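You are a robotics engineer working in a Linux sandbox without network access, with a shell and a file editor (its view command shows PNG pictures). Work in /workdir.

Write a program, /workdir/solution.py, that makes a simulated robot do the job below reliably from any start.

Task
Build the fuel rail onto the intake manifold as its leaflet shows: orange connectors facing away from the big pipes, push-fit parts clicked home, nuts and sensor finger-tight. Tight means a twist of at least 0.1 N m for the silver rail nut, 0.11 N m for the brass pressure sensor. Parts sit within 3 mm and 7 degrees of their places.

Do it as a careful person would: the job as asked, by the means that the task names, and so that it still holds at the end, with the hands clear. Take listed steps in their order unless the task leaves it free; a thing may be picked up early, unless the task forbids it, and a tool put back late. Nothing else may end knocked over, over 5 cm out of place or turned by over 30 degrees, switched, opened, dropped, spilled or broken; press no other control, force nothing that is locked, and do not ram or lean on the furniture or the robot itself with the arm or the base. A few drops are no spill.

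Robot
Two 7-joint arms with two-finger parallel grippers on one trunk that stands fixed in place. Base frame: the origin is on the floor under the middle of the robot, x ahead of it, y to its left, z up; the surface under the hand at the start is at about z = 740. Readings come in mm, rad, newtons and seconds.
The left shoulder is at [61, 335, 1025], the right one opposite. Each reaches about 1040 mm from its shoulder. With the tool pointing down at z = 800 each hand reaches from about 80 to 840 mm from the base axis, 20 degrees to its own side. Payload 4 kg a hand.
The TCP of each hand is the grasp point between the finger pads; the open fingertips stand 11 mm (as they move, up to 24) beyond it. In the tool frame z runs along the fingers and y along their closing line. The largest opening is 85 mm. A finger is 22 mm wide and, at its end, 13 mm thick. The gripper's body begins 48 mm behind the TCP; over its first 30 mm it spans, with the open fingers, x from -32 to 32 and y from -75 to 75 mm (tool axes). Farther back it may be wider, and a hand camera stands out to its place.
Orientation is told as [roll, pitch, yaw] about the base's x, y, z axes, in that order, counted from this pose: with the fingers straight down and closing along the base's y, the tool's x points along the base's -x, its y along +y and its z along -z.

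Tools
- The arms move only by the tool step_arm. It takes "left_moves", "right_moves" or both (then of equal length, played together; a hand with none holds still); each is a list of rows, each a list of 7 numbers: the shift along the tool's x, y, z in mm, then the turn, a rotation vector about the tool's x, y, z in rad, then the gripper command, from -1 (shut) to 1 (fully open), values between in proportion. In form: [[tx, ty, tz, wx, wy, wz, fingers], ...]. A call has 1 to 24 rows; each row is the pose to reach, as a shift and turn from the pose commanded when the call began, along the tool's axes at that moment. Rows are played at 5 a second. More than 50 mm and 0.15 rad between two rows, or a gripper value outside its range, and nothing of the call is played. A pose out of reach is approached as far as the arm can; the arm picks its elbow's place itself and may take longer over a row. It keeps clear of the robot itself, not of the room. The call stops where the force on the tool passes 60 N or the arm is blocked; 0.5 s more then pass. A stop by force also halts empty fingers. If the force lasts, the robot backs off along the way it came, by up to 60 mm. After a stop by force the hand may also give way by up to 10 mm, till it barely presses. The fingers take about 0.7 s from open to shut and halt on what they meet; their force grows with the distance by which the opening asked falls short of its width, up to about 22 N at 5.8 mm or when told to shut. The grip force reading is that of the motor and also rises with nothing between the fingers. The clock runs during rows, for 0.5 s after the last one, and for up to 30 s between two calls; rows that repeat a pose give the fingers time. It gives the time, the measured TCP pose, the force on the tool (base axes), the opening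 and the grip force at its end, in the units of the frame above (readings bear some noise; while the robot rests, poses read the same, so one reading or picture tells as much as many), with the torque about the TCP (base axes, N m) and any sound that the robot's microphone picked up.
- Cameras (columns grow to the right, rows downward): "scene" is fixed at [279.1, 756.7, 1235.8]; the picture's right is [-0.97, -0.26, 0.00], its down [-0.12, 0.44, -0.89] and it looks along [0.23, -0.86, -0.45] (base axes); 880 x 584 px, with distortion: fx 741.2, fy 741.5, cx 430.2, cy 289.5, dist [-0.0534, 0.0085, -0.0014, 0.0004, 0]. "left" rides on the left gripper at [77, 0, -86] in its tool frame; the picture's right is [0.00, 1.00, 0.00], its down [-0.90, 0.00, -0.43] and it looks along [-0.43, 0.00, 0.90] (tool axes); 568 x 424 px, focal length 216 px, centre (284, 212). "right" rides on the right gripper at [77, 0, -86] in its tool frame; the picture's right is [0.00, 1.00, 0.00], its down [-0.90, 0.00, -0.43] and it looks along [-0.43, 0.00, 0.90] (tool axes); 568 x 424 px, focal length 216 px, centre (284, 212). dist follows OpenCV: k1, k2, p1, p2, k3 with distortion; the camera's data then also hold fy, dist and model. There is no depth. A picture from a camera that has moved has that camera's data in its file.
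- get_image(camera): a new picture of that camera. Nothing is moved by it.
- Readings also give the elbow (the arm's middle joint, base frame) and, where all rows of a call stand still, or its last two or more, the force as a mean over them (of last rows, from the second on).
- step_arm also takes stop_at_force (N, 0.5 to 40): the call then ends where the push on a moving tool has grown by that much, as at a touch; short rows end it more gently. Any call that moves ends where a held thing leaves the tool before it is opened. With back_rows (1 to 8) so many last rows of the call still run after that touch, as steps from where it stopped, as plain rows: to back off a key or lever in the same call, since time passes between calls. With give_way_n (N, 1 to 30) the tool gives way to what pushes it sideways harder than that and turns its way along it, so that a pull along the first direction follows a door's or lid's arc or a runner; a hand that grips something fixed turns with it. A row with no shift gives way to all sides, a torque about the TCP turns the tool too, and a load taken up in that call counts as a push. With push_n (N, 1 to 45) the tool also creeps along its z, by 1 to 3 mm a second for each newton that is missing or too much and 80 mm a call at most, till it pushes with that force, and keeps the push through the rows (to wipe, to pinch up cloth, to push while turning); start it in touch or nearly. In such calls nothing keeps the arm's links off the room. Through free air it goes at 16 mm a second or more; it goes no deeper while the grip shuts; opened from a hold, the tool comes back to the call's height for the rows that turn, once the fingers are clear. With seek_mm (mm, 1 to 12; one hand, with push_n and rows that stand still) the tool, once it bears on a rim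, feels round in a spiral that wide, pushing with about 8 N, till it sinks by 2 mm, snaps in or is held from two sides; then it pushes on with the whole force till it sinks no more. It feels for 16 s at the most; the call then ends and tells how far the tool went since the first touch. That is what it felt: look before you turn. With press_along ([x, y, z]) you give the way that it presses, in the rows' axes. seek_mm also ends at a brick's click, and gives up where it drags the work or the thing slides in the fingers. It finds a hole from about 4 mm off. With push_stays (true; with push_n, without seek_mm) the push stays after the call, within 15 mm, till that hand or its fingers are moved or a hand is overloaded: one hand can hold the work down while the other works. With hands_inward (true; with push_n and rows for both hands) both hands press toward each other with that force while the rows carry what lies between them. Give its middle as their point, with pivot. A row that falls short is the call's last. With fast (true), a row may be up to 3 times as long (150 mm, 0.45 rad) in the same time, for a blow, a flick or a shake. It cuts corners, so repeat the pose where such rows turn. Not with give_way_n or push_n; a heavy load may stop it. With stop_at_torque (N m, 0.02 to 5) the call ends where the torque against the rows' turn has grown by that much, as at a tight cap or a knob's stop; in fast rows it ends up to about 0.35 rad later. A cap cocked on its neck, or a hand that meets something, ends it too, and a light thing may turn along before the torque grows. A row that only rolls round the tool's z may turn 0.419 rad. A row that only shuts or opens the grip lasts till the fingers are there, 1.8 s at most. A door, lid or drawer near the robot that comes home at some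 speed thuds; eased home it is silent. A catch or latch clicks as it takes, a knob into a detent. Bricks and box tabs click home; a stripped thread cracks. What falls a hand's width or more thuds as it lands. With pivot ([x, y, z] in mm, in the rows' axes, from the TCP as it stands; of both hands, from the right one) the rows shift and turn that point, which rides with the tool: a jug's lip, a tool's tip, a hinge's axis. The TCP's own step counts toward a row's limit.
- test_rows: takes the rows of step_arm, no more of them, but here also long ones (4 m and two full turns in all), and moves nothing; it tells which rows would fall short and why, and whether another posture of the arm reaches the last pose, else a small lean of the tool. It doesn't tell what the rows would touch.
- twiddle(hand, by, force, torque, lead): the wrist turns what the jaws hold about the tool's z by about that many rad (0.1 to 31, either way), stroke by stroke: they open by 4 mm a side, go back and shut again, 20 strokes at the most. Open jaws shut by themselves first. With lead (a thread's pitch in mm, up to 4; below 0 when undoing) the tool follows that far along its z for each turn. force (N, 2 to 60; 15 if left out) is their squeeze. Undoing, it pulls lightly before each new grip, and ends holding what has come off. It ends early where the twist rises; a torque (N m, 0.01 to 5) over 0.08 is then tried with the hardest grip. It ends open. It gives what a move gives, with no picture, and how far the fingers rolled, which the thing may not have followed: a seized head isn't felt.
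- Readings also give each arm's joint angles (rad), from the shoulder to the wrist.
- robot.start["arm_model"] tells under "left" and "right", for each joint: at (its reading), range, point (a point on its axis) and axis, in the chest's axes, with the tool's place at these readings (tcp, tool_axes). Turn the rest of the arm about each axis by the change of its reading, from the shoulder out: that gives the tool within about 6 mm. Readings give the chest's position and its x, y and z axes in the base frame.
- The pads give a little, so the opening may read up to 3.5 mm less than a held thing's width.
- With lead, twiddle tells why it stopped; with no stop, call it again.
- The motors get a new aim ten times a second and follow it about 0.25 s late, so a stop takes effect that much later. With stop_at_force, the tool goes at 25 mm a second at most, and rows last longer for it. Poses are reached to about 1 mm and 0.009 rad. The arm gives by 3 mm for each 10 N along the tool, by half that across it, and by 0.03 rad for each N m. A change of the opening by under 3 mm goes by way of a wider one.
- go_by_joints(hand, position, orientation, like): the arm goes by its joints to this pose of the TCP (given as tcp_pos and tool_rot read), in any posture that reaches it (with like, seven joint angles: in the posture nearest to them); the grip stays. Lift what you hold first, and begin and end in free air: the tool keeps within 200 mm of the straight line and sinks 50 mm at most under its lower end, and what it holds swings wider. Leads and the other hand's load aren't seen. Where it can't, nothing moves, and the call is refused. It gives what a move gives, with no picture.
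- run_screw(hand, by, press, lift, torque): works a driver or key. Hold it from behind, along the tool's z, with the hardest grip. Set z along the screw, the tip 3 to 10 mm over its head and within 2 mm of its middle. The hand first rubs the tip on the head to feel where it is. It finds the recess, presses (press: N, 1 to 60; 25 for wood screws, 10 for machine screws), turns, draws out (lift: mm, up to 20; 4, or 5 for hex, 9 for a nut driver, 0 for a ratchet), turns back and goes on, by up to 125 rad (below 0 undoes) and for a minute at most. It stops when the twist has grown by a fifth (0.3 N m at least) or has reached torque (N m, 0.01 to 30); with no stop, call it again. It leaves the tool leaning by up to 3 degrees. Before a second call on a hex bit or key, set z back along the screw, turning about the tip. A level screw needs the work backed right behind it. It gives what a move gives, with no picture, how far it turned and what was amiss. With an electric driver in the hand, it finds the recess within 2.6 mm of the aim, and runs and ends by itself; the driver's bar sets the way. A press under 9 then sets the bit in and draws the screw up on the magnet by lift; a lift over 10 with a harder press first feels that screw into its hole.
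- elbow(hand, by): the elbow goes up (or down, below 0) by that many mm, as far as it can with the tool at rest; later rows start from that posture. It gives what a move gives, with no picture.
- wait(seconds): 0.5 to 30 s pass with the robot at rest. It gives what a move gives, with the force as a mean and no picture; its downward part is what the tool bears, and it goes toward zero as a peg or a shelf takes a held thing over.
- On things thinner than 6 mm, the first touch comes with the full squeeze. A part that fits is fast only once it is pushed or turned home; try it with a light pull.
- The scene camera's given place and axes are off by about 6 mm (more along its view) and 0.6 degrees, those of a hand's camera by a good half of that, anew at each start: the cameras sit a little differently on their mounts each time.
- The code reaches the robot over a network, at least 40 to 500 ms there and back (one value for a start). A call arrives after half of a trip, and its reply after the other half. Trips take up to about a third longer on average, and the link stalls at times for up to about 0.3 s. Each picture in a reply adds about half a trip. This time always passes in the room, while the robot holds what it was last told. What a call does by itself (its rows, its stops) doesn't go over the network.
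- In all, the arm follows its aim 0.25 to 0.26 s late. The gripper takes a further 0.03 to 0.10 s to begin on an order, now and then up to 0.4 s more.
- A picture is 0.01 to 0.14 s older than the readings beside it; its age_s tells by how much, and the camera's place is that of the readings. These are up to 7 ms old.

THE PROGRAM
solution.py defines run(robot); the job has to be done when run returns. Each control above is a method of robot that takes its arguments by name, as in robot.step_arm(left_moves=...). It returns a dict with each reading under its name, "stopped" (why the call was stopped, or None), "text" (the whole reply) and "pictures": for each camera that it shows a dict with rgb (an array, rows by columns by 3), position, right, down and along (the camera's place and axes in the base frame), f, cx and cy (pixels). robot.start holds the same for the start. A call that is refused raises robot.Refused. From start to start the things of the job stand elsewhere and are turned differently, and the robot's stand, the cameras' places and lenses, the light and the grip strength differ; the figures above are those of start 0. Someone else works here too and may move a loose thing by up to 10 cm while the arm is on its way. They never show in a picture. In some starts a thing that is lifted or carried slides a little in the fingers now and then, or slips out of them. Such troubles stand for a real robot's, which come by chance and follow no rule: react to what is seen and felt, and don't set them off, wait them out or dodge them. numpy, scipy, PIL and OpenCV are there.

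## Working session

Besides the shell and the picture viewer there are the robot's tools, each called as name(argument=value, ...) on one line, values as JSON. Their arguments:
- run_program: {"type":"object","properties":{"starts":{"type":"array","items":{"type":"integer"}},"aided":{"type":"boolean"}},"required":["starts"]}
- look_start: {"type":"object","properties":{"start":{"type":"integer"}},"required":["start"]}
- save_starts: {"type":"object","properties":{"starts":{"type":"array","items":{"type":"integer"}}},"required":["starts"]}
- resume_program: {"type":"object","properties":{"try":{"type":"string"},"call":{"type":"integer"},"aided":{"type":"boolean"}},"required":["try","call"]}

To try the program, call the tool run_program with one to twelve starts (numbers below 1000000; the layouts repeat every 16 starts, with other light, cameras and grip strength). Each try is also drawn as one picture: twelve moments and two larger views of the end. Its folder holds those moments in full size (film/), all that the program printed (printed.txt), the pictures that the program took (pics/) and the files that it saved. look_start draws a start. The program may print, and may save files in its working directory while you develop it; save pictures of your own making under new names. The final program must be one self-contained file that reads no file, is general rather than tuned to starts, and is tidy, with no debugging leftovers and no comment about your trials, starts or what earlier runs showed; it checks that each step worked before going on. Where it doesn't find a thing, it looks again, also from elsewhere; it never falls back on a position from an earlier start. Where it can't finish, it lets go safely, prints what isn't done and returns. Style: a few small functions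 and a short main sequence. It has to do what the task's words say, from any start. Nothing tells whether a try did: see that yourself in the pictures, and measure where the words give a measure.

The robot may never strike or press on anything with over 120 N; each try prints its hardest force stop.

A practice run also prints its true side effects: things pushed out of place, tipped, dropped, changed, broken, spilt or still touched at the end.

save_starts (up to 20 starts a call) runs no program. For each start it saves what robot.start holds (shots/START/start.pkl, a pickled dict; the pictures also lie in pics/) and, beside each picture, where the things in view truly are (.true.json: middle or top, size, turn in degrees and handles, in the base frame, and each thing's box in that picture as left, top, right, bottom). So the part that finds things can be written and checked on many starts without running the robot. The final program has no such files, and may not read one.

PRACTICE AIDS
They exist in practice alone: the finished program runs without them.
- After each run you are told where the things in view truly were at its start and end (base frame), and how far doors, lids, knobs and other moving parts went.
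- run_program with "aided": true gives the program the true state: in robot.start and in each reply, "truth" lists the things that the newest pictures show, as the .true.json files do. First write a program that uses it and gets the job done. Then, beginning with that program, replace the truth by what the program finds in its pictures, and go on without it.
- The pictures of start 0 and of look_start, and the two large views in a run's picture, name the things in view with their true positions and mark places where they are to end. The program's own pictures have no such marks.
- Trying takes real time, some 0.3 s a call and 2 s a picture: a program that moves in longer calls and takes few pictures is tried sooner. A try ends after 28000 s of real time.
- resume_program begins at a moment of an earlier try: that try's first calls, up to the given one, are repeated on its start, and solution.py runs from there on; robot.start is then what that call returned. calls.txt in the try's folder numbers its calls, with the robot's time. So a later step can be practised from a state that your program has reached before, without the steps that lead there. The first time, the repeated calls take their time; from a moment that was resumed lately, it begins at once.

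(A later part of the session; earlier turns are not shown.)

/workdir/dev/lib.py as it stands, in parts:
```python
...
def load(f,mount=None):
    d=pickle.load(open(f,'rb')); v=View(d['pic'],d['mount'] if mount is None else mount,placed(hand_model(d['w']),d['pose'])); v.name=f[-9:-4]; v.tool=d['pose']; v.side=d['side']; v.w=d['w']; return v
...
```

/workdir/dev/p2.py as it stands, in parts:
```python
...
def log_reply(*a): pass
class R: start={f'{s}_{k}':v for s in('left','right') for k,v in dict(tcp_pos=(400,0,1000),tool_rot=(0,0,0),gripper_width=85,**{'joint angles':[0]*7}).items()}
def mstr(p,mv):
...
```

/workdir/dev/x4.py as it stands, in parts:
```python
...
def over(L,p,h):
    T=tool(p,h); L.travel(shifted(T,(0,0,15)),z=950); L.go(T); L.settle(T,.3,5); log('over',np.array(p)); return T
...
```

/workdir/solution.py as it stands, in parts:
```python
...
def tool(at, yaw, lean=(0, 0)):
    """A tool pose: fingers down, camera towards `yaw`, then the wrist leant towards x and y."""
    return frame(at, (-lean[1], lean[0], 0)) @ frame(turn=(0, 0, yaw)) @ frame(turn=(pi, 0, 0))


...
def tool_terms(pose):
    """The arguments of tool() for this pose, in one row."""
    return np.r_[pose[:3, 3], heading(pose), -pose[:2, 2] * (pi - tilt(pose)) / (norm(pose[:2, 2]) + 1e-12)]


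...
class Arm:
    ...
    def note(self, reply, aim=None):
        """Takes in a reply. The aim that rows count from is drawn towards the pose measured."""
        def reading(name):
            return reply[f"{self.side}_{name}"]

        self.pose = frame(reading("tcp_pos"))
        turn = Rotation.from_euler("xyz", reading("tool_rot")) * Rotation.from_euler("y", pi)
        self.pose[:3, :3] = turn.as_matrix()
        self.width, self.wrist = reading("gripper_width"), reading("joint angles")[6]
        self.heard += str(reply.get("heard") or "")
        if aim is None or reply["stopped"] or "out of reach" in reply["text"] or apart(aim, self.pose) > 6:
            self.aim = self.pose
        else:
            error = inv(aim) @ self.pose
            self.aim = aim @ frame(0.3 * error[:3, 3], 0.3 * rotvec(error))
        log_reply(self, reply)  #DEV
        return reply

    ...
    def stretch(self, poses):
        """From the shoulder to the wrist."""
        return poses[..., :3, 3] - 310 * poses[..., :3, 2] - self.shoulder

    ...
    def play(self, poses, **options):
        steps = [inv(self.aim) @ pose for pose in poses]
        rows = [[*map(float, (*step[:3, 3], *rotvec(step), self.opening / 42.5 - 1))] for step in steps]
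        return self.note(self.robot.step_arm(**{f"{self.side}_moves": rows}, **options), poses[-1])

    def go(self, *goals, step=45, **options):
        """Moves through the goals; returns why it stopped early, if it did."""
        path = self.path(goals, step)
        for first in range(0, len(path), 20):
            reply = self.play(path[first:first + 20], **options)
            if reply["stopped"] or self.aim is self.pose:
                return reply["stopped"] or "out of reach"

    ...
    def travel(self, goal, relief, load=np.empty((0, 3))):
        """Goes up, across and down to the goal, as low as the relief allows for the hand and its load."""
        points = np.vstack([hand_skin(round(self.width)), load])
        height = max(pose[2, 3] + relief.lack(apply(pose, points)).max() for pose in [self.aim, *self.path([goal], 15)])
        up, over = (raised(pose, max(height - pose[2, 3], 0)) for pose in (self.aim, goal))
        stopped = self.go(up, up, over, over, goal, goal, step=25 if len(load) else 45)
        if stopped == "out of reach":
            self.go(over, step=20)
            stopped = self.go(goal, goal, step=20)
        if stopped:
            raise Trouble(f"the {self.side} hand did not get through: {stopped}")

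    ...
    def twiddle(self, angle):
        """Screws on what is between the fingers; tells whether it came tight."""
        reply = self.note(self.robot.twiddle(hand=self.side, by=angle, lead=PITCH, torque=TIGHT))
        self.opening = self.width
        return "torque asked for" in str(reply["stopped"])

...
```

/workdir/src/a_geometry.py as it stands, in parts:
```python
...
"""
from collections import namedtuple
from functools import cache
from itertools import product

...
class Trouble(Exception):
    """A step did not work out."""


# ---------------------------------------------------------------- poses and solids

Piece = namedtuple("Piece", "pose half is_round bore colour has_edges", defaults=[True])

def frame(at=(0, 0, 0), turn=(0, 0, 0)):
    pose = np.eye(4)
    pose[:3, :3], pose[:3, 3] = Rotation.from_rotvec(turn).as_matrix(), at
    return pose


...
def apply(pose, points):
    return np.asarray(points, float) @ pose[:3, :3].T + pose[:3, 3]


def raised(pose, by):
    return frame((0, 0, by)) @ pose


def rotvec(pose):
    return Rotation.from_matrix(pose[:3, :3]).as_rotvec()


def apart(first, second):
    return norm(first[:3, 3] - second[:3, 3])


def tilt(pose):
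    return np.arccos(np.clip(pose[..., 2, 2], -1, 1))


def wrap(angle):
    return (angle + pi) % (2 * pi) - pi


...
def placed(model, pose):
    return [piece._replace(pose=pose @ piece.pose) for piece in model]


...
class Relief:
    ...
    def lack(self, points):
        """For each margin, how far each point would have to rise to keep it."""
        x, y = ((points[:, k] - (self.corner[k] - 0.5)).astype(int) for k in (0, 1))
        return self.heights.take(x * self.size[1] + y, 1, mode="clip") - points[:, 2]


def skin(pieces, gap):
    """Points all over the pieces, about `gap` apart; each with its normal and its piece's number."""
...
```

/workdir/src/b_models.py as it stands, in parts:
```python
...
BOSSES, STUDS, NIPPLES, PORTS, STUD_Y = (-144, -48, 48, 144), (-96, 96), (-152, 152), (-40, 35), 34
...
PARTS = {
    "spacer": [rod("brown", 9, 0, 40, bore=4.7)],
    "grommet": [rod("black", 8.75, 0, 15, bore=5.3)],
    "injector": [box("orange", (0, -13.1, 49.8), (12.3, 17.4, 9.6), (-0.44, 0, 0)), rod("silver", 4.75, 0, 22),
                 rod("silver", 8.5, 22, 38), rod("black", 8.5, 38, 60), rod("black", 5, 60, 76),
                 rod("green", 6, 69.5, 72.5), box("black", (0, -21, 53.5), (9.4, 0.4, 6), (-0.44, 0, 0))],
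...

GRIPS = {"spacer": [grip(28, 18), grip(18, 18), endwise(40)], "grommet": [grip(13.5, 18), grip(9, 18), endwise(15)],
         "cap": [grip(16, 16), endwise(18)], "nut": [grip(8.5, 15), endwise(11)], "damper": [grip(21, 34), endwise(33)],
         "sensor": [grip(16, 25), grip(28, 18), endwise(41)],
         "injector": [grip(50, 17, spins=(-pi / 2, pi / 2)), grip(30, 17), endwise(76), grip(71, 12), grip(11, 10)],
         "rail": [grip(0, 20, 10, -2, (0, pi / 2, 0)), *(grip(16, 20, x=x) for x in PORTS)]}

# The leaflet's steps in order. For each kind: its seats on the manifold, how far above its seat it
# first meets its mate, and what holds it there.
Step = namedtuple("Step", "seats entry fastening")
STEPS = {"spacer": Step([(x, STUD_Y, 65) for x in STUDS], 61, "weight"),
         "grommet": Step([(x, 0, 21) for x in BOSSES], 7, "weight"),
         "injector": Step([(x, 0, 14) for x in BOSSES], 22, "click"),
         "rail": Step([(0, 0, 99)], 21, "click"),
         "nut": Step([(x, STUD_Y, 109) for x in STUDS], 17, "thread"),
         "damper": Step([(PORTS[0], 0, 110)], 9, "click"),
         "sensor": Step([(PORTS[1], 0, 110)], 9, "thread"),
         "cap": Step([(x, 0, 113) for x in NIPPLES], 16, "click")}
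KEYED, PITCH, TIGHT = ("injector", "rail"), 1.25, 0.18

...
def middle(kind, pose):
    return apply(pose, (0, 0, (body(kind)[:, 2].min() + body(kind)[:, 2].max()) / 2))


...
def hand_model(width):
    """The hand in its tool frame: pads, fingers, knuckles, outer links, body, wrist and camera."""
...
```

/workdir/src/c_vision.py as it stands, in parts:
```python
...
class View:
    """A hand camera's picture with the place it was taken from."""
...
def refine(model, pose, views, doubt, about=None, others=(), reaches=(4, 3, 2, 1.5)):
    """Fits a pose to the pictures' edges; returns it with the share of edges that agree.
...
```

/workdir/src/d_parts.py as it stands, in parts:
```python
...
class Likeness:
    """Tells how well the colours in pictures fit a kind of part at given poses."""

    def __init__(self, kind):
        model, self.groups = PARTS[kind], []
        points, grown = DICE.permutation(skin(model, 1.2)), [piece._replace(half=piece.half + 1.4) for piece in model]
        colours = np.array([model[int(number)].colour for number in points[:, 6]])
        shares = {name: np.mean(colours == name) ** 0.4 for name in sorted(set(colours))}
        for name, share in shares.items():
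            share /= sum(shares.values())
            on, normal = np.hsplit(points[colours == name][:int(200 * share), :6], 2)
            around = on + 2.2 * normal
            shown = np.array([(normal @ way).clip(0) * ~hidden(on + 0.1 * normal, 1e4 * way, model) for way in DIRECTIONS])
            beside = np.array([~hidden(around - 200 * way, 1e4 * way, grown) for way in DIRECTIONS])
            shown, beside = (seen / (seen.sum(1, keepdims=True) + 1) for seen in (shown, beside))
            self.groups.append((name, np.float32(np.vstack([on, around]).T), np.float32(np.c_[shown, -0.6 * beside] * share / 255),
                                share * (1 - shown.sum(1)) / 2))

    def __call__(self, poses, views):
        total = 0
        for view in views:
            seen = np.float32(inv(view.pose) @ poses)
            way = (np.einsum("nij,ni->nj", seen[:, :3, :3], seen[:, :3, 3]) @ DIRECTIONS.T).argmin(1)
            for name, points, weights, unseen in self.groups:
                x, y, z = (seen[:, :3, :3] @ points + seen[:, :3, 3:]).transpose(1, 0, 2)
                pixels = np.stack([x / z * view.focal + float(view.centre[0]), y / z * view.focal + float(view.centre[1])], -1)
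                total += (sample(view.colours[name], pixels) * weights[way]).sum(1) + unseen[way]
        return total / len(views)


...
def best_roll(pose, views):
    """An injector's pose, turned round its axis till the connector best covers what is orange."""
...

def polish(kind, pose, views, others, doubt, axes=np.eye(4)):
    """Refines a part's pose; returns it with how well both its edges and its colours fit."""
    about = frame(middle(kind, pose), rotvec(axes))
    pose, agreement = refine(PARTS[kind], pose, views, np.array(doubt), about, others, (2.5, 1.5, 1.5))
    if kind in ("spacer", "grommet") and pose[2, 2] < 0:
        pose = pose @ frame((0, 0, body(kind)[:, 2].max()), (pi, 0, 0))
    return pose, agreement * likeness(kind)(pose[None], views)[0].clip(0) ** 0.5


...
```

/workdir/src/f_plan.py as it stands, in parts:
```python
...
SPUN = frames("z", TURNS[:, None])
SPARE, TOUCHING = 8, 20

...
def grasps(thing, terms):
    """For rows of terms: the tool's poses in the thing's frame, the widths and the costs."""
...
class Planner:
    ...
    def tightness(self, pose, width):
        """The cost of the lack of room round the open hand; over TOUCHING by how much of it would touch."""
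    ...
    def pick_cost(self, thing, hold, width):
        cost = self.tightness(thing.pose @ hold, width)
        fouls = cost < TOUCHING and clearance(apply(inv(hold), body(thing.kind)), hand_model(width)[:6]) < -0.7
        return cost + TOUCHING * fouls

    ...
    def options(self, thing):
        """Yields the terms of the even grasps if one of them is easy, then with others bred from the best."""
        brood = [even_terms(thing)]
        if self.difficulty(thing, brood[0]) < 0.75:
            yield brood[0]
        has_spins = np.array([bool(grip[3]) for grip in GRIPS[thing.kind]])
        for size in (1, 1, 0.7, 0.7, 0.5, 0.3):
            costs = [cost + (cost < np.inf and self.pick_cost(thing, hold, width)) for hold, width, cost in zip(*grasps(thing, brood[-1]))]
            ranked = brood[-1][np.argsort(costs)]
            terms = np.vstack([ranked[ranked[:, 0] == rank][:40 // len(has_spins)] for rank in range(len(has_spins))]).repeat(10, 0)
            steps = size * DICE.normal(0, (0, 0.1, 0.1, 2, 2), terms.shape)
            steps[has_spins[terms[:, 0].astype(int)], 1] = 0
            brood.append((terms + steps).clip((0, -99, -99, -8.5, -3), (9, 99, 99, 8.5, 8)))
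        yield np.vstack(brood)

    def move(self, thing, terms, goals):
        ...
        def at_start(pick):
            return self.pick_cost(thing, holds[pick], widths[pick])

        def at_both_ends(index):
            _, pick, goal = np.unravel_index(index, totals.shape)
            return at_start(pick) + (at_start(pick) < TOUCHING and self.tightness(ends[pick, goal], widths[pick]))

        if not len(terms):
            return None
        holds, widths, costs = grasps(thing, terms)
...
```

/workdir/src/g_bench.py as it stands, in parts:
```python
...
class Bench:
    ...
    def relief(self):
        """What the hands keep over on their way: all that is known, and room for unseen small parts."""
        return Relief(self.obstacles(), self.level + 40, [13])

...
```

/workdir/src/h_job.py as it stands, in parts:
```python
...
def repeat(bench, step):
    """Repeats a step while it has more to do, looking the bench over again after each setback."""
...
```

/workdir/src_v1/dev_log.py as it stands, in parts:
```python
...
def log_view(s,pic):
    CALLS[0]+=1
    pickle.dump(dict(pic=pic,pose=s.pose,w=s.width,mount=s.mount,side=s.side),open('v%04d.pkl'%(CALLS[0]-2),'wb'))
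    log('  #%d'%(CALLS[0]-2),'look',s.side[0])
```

View /workdir/pics/s.png

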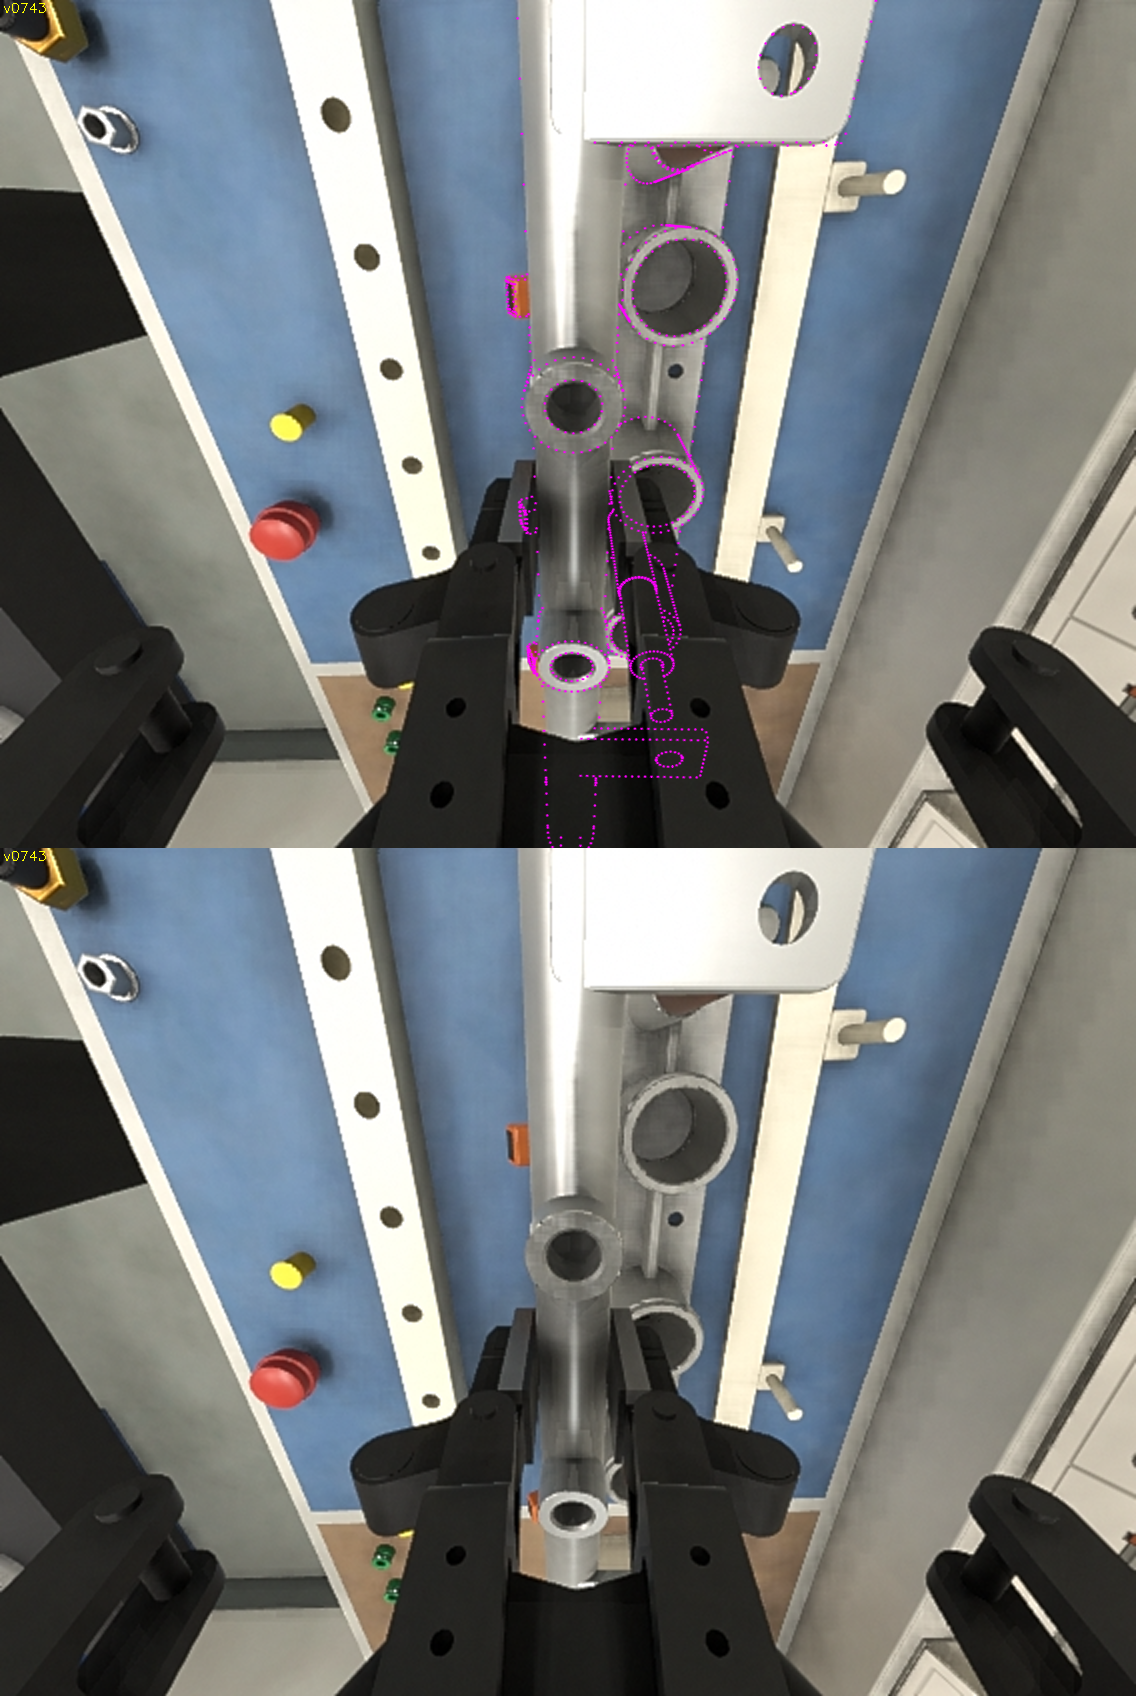

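```bash
cd /workdir && cp -r src src_v2 && python3 - <<'E'
def sub(p,a,b):
    s=open(p).read(); assert s.count(a)==1,(p,a,s.count(a)); open(p,'w').write(s.replace(a,b))
sub('src/a_geometry.py','''    """A step did not work out."""
''','''    """A step did not work out."""


class OutOfReach(Trouble):
    """An arm fell short of its goal."""
''')
sub('src/a_geometry.py','from collections import namedtuple\n','from collections import namedtuple\nfrom contextlib import suppress\n')
sub('src/b_models.py','grip(71, 12), grip(11, 10)]','grip(73, 12), grip(9, 10)]')
s=open('src/b_models.py').read(); a=s.index('# The leaflet\'s steps'); b=s.index('KEYED, PITCH')
s=s[:a]+'''# The leaflet's steps in order. For each kind: its seats on the manifold, how far above its seat it
# first meets its mate, below what height it has surely gone in, and what holds it there.
Step = namedtuple("Step", "seats entry inside fastening")
STEPS = {"spacer": Step([(x, STUD_Y, 65) for x in STUDS], 61, 4, "weight"),
         "grommet": Step([(x, 0, 21) for x in BOSSES], 7, 2.5, "weight"),
         "injector": Step([(x, 0, 14) for x in BOSSES], 22, 10, "click"),
         "rail": Step([(0, 0, 99)], 21, 11, "click"),
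         "nut": Step([(x, STUD_Y, 109) for x in STUDS], 17, 13.5, "thread"),
         "damper": Step([(PORTS[0], 0, 110)], 9, 5.5, "click"),
         "sensor": Step([(PORTS[1], 0, 110)], 9, 6.8, "thread"),
         "cap": Step([(x, 0, 113) for x in NIPPLES], 16, 9, "click")}
'''+s[b:]
s=s.replace('GRIPS = {','# The best grips come first. Beyond the first FIRM ones, the part would swing if it were turned up.\nFIRM = 3\nGRIPS = {')
open('src/b_models.py','w').write(s)
sub('src/d_parts.py','''    about = frame(middle(kind, pose), rotvec(axes))
    pose, agreement = refine(PARTS[kind], pose, views, np.array(doubt), about, others, (2.5, 1.5, 1.5))
''','''    def rolled(pose):
        return best_roll(pose, views) if kind == "injector" and tilt(pose) < 0.5 else pose

    about = frame(middle(kind, pose))
    pose, agreement = refine(PARTS[kind], rolled(pose), views, np.array(doubt), about, others, (2.5, 1.5, 1.5))
    pose = rolled(pose)
''')
sub('src/d_parts.py','others, doubt, axes=np.eye(4)):','others, doubt):')
E
cat > src/e_arm.py <<'E'
# ---------------------------------------------------------------- the arms

def tool(at, yaw, lean=(0, 0)):
    """A tool pose: fingers down, camera towards `yaw`, then the wrist leant towards x and y."""
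    return frame(at, (-lean[1], lean[0], 0)) @ frame(turn=(0, 0, yaw)) @ frame(turn=(pi, 0, 0))


def heading(poses):
    camera = poses[..., :2, 0] + poses[..., :2, 2] * poses[..., 2, :1] / (1.000001 - poses[..., 2, 2:3])
    return np.arctan2(camera[..., 1], camera[..., 0])


def tool_terms(pose):
    """The arguments of tool() for this pose, in one row."""
    return np.r_[pose[:3, 3], heading(pose), -pose[:2, 2] * (pi - tilt(pose)) / (norm(pose[:2, 2]) + 1e-12)]


@cache
def hand_skin(*widths):
    """Points all over the hand at these openings."""
    return np.vstack([skin(model[part], gap)[:, :3] for model in map(hand_model, widths)
                      for part, gap in ((slice(4), 2.5), (slice(4, 8), 5), (slice(8, None), 10))])


class Arm:
    UPPER, FORE, HAND = 420, 315, 310

    def __init__(self, robot, side):
        self.robot, self.side, self.sign = robot, side, 1 if side == "left" else -1
        self.shoulder = np.array([60, 335 * self.sign, 1025])
        self.home = tool((380, 490 * self.sign, 1060), 0)
        self.mount, self.opening, self.heard = np.eye(4), 85, ""
        self.note(robot.start)

    def note(self, reply, aim=None):
        """Takes in a reply. The aim that rows count from is drawn towards the pose measured."""
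        def reading(name):
            return reply[f"{self.side}_{name}"]

        self.pose = frame(reading("tcp_pos"))
        turn = Rotation.from_euler("xyz", reading("tool_rot")) * Rotation.from_euler("y", pi)
        self.pose[:3, :3] = turn.as_matrix()
        self.width, self.wrist = reading("gripper_width"), reading("joint angles")[6]
        self.heard += str(reply.get("heard") or "")
        if aim is None or reply["stopped"] or "out of reach" in reply["text"] or apart(aim, self.pose) > 6:
            self.aim = self.pose
        else:
            error = inv(aim) @ self.pose
            self.aim = aim @ frame(0.3 * error[:3, 3], 0.3 * rotvec(error))
        log_reply(self, reply)  #DEV
        return reply

    def call(self, control, **arguments):
        try:
            return control(**arguments)
        except self.robot.Refused as refusal:
            raise Trouble(f"the robot refused: {refusal}") from refusal

    def is_parked(self):
        return apart(self.pose, self.home) < 15

    def is_holding(self):
        return self.opening == 0 and self.width > 4

    def has_clicked(self):
        return self.heard.rfind("snap") > self.heard.rfind("pop")

    def stretch(self, poses):
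        """From the shoulder to the wrist."""
        return poses[..., :3, 3] - self.HAND * poses[..., :3, 2] - self.shoulder

    def bearing(self, poses):
        return np.arctan2(self.stretch(poses)[..., 1], self.stretch(poses)[..., 0])

    def strain(self, poses):
        """How awkward poses are for this arm with its elbow up; infinite where the wrist would reach a
        limit or come in line with the forearm, where it may flip over."""
        def in_tool_axes(slope):
            way = np.stack([np.cos(bearing) * np.cos(slope), np.sin(bearing) * np.cos(slope), -np.sin(slope)], -1)
            return np.einsum("...i,...ij->j...", way, poses[..., :3, :3])

        length, bearing = norm(self.stretch(poses), axis=-1), self.bearing(poses)
        droop = np.arccos(((length ** 2 + self.FORE ** 2 - self.UPPER ** 2) / (2 * self.FORE * length)).clip(-1, 1))
        slope = droop - np.arcsin(self.stretch(poses)[..., 2] / length)
        (x, y, ahead), back = in_tool_axes(slope), in_tool_axes(slope + pi / 2)[2]
        aside = np.sqrt((1 - ahead ** 2 - back ** 2).clip(0))
        twist = np.maximum(abs(np.arctan2(y, x)), abs(wrap(heading(poses) - bearing)))
        within = (length > 290) & (length < 710) & (bearing * self.sign > -1.2)
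        within &= (twist < 2.7) & (ahead > -0.3) & (back > 0.3 - 0.4 * aside)
        return np.where(within, 0.04 * twist ** 2 + ((length - 480) / 400) ** 2 + ((length - 500) / 260) ** 4, np.inf)

    def eased(self, pose):
        """The pose, with the wrist leant towards the shoulder as far as the arm's length asks."""
        for _ in range(30):
            if norm(self.stretch(pose)) < 718:
                break
            axis = np.cross(pose[:3, 2], self.stretch(pose))
            pose = pose @ frame(turn=0.015 * axis @ pose[:3, :3] / norm(axis))
        return pose

    def path(self, goals, step):
        """Poses from here through the goals in straight lines, turning the way the wrist allows."""
        def unwound(pose, middle):
            terms = tool_terms(pose)
            terms[3] = middle + wrap(terms[3] - middle)
            return terms

        path = [unwound(self.aim, self.bearing(self.aim) - self.sign * self.wrist)]
        for goal in map(self.eased, goals):
            change = unwound(goal, self.bearing(goal)) - path[-1]
            count = int(max(norm(change[:3]) / step, (abs(change[3]) + norm(change[4:])) / 0.13)) + 1
            path += list(np.linspace(path[-1], path[-1] + change, count + 1)[1:])
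        return [tool(terms[:3], terms[3], terms[4:]) for terms in path[1:]]

    def play(self, poses, **options):
        steps = [inv(self.aim) @ pose for pose in poses]
        rows = [[*map(float, (*step[:3, 3], *rotvec(step), self.opening / 42.5 - 1))] for step in steps]
        return self.note(self.call(self.robot.step_arm, **{f"{self.side}_moves": rows}, **options), poses[-1])

    def go(self, *goals, step=45, **options):
        """Moves through the goals; returns why it stopped early, if it did."""
        path = self.path(goals, step)
        for first in range(0, len(path), 24):
            reply = self.play(path[first:first + 24], **options)
            if reply["stopped"] or "out of reach" in reply["text"]:
                return reply["stopped"] or "out of reach"

    def feel(self, goal, force, step=5):
        """Moves slowly till the push grows by this force; returns how far above the goal it ends."""
        stopped = self.go(goal, step=step, stop_at_force=force)
        if stopped and "force" not in stopped:
            raise Trouble(stopped)
        return self.pose[2, 3] - goal[2, 3]

    def vantage(self, pose, relief):
        """The pose, raised till the hand has room at any opening."""
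        pose = self.eased(pose)
        return raised(pose, relief.lack(apply(pose, hand_skin(0, 40, 85))).max(initial=0))

    def travel(self, goal, relief, load=np.empty((0, 3))):
        """Goes up, across and down to the goal, as low as the relief allows for the hand and its load."""
        points = np.vstack([hand_skin(round(self.width)), load])
        for step in (25 if len(load) else 45, 15):
            height = max(pose[2, 3] + relief.lack(apply(pose, points)).max() for pose in self.path([self.aim, goal], 15))
            turns = [raised(pose, height - pose[2, 3]) for pose in (self.aim, goal) if height > pose[2, 3] + 1]
            stopped = self.go(*np.repeat([*turns, goal], 2, 0), step=step)
            if stopped and stopped != "out of reach":
                raise Trouble(f"the {self.side} hand did not get through: {stopped}")
            if apart(self.pose, goal) < 5:
                return
        raise OutOfReach(f"the {self.side} hand fell short")

    def grip(self, opening):
        if opening != self.opening:
            self.opening, aim = opening, self.aim
            self.play([aim])
            self.aim = aim

    def twiddle(self, angle):
        """Screws on what is between the fingers; tells whether it came tight."""
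        reply = self.note(self.call(self.robot.twiddle, hand=self.side, by=angle, lead=PITCH, torque=TIGHT))
        self.opening = self.width
        return "torque asked for" in str(reply["stopped"])

    def look(self):
        picture = self.robot.get_image(camera=self.side)["pictures"][self.side]
        log_view(self, picture)  #DEV
        return View(picture, self.mount, placed(hand_model(self.width), self.pose))


E
python3 - <<'E'
def sub(p,a,b):
    s=open(p).read(); assert s.count(a)==1,(p,a,s.count(a)); open(p,'w').write(s.replace(a,b))
p='/workdir/src/f_plan.py'
sub(p,'SPARE, TOUCHING = 8, 20','SPARE, TOUCHING, BACK = 8, 20, frame((0, 0, -35))')
sub(p,'''            return at_start(pick) + (at_start(pick) < TOUCHING and self.tightness(ends[pick, goal], widths[pick]))

        if not len(terms):
''','''            if at_start(pick) >= TOUCHING:
                return TOUCHING
            return at_start(pick) + max(self.tightness(ends[pick, goal] @ way, widths[pick]) for way in (frame(), BACK))

        terms = terms[(terms[:, 0] < FIRM) | (abs(tilt(goals[0]) - tilt(thing.pose)) < 0.6)]
        if not len(terms):
''')
sub(p,'''            costs = [cost + (cost < np.inf and self.pick_cost(thing, hold, width)) for hold, width, cost in zip(*grasps(thing, brood[-1]))]
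            ranked = brood[-1][np.argsort(costs)]
            terms = np.vstack([ranked[ranked[:, 0] == rank][:40 // len(has_spins)] for rank in range(len(has_spins))]).repeat(10, 0)
''','''            costs = [cost + (cost < np.inf and self.pick_cost(thing, hold, width))
                     for hold, width, cost in zip(*grasps(thing, brood[-1]))]
            ranked, ranks = brood[-1][np.argsort(costs)], range(len(has_spins))
            terms = np.vstack([ranked[ranked[:, 0] == rank][:40 // len(ranks)] for rank in ranks]).repeat(10, 0)
''')
E
```

```text
(no output)
```

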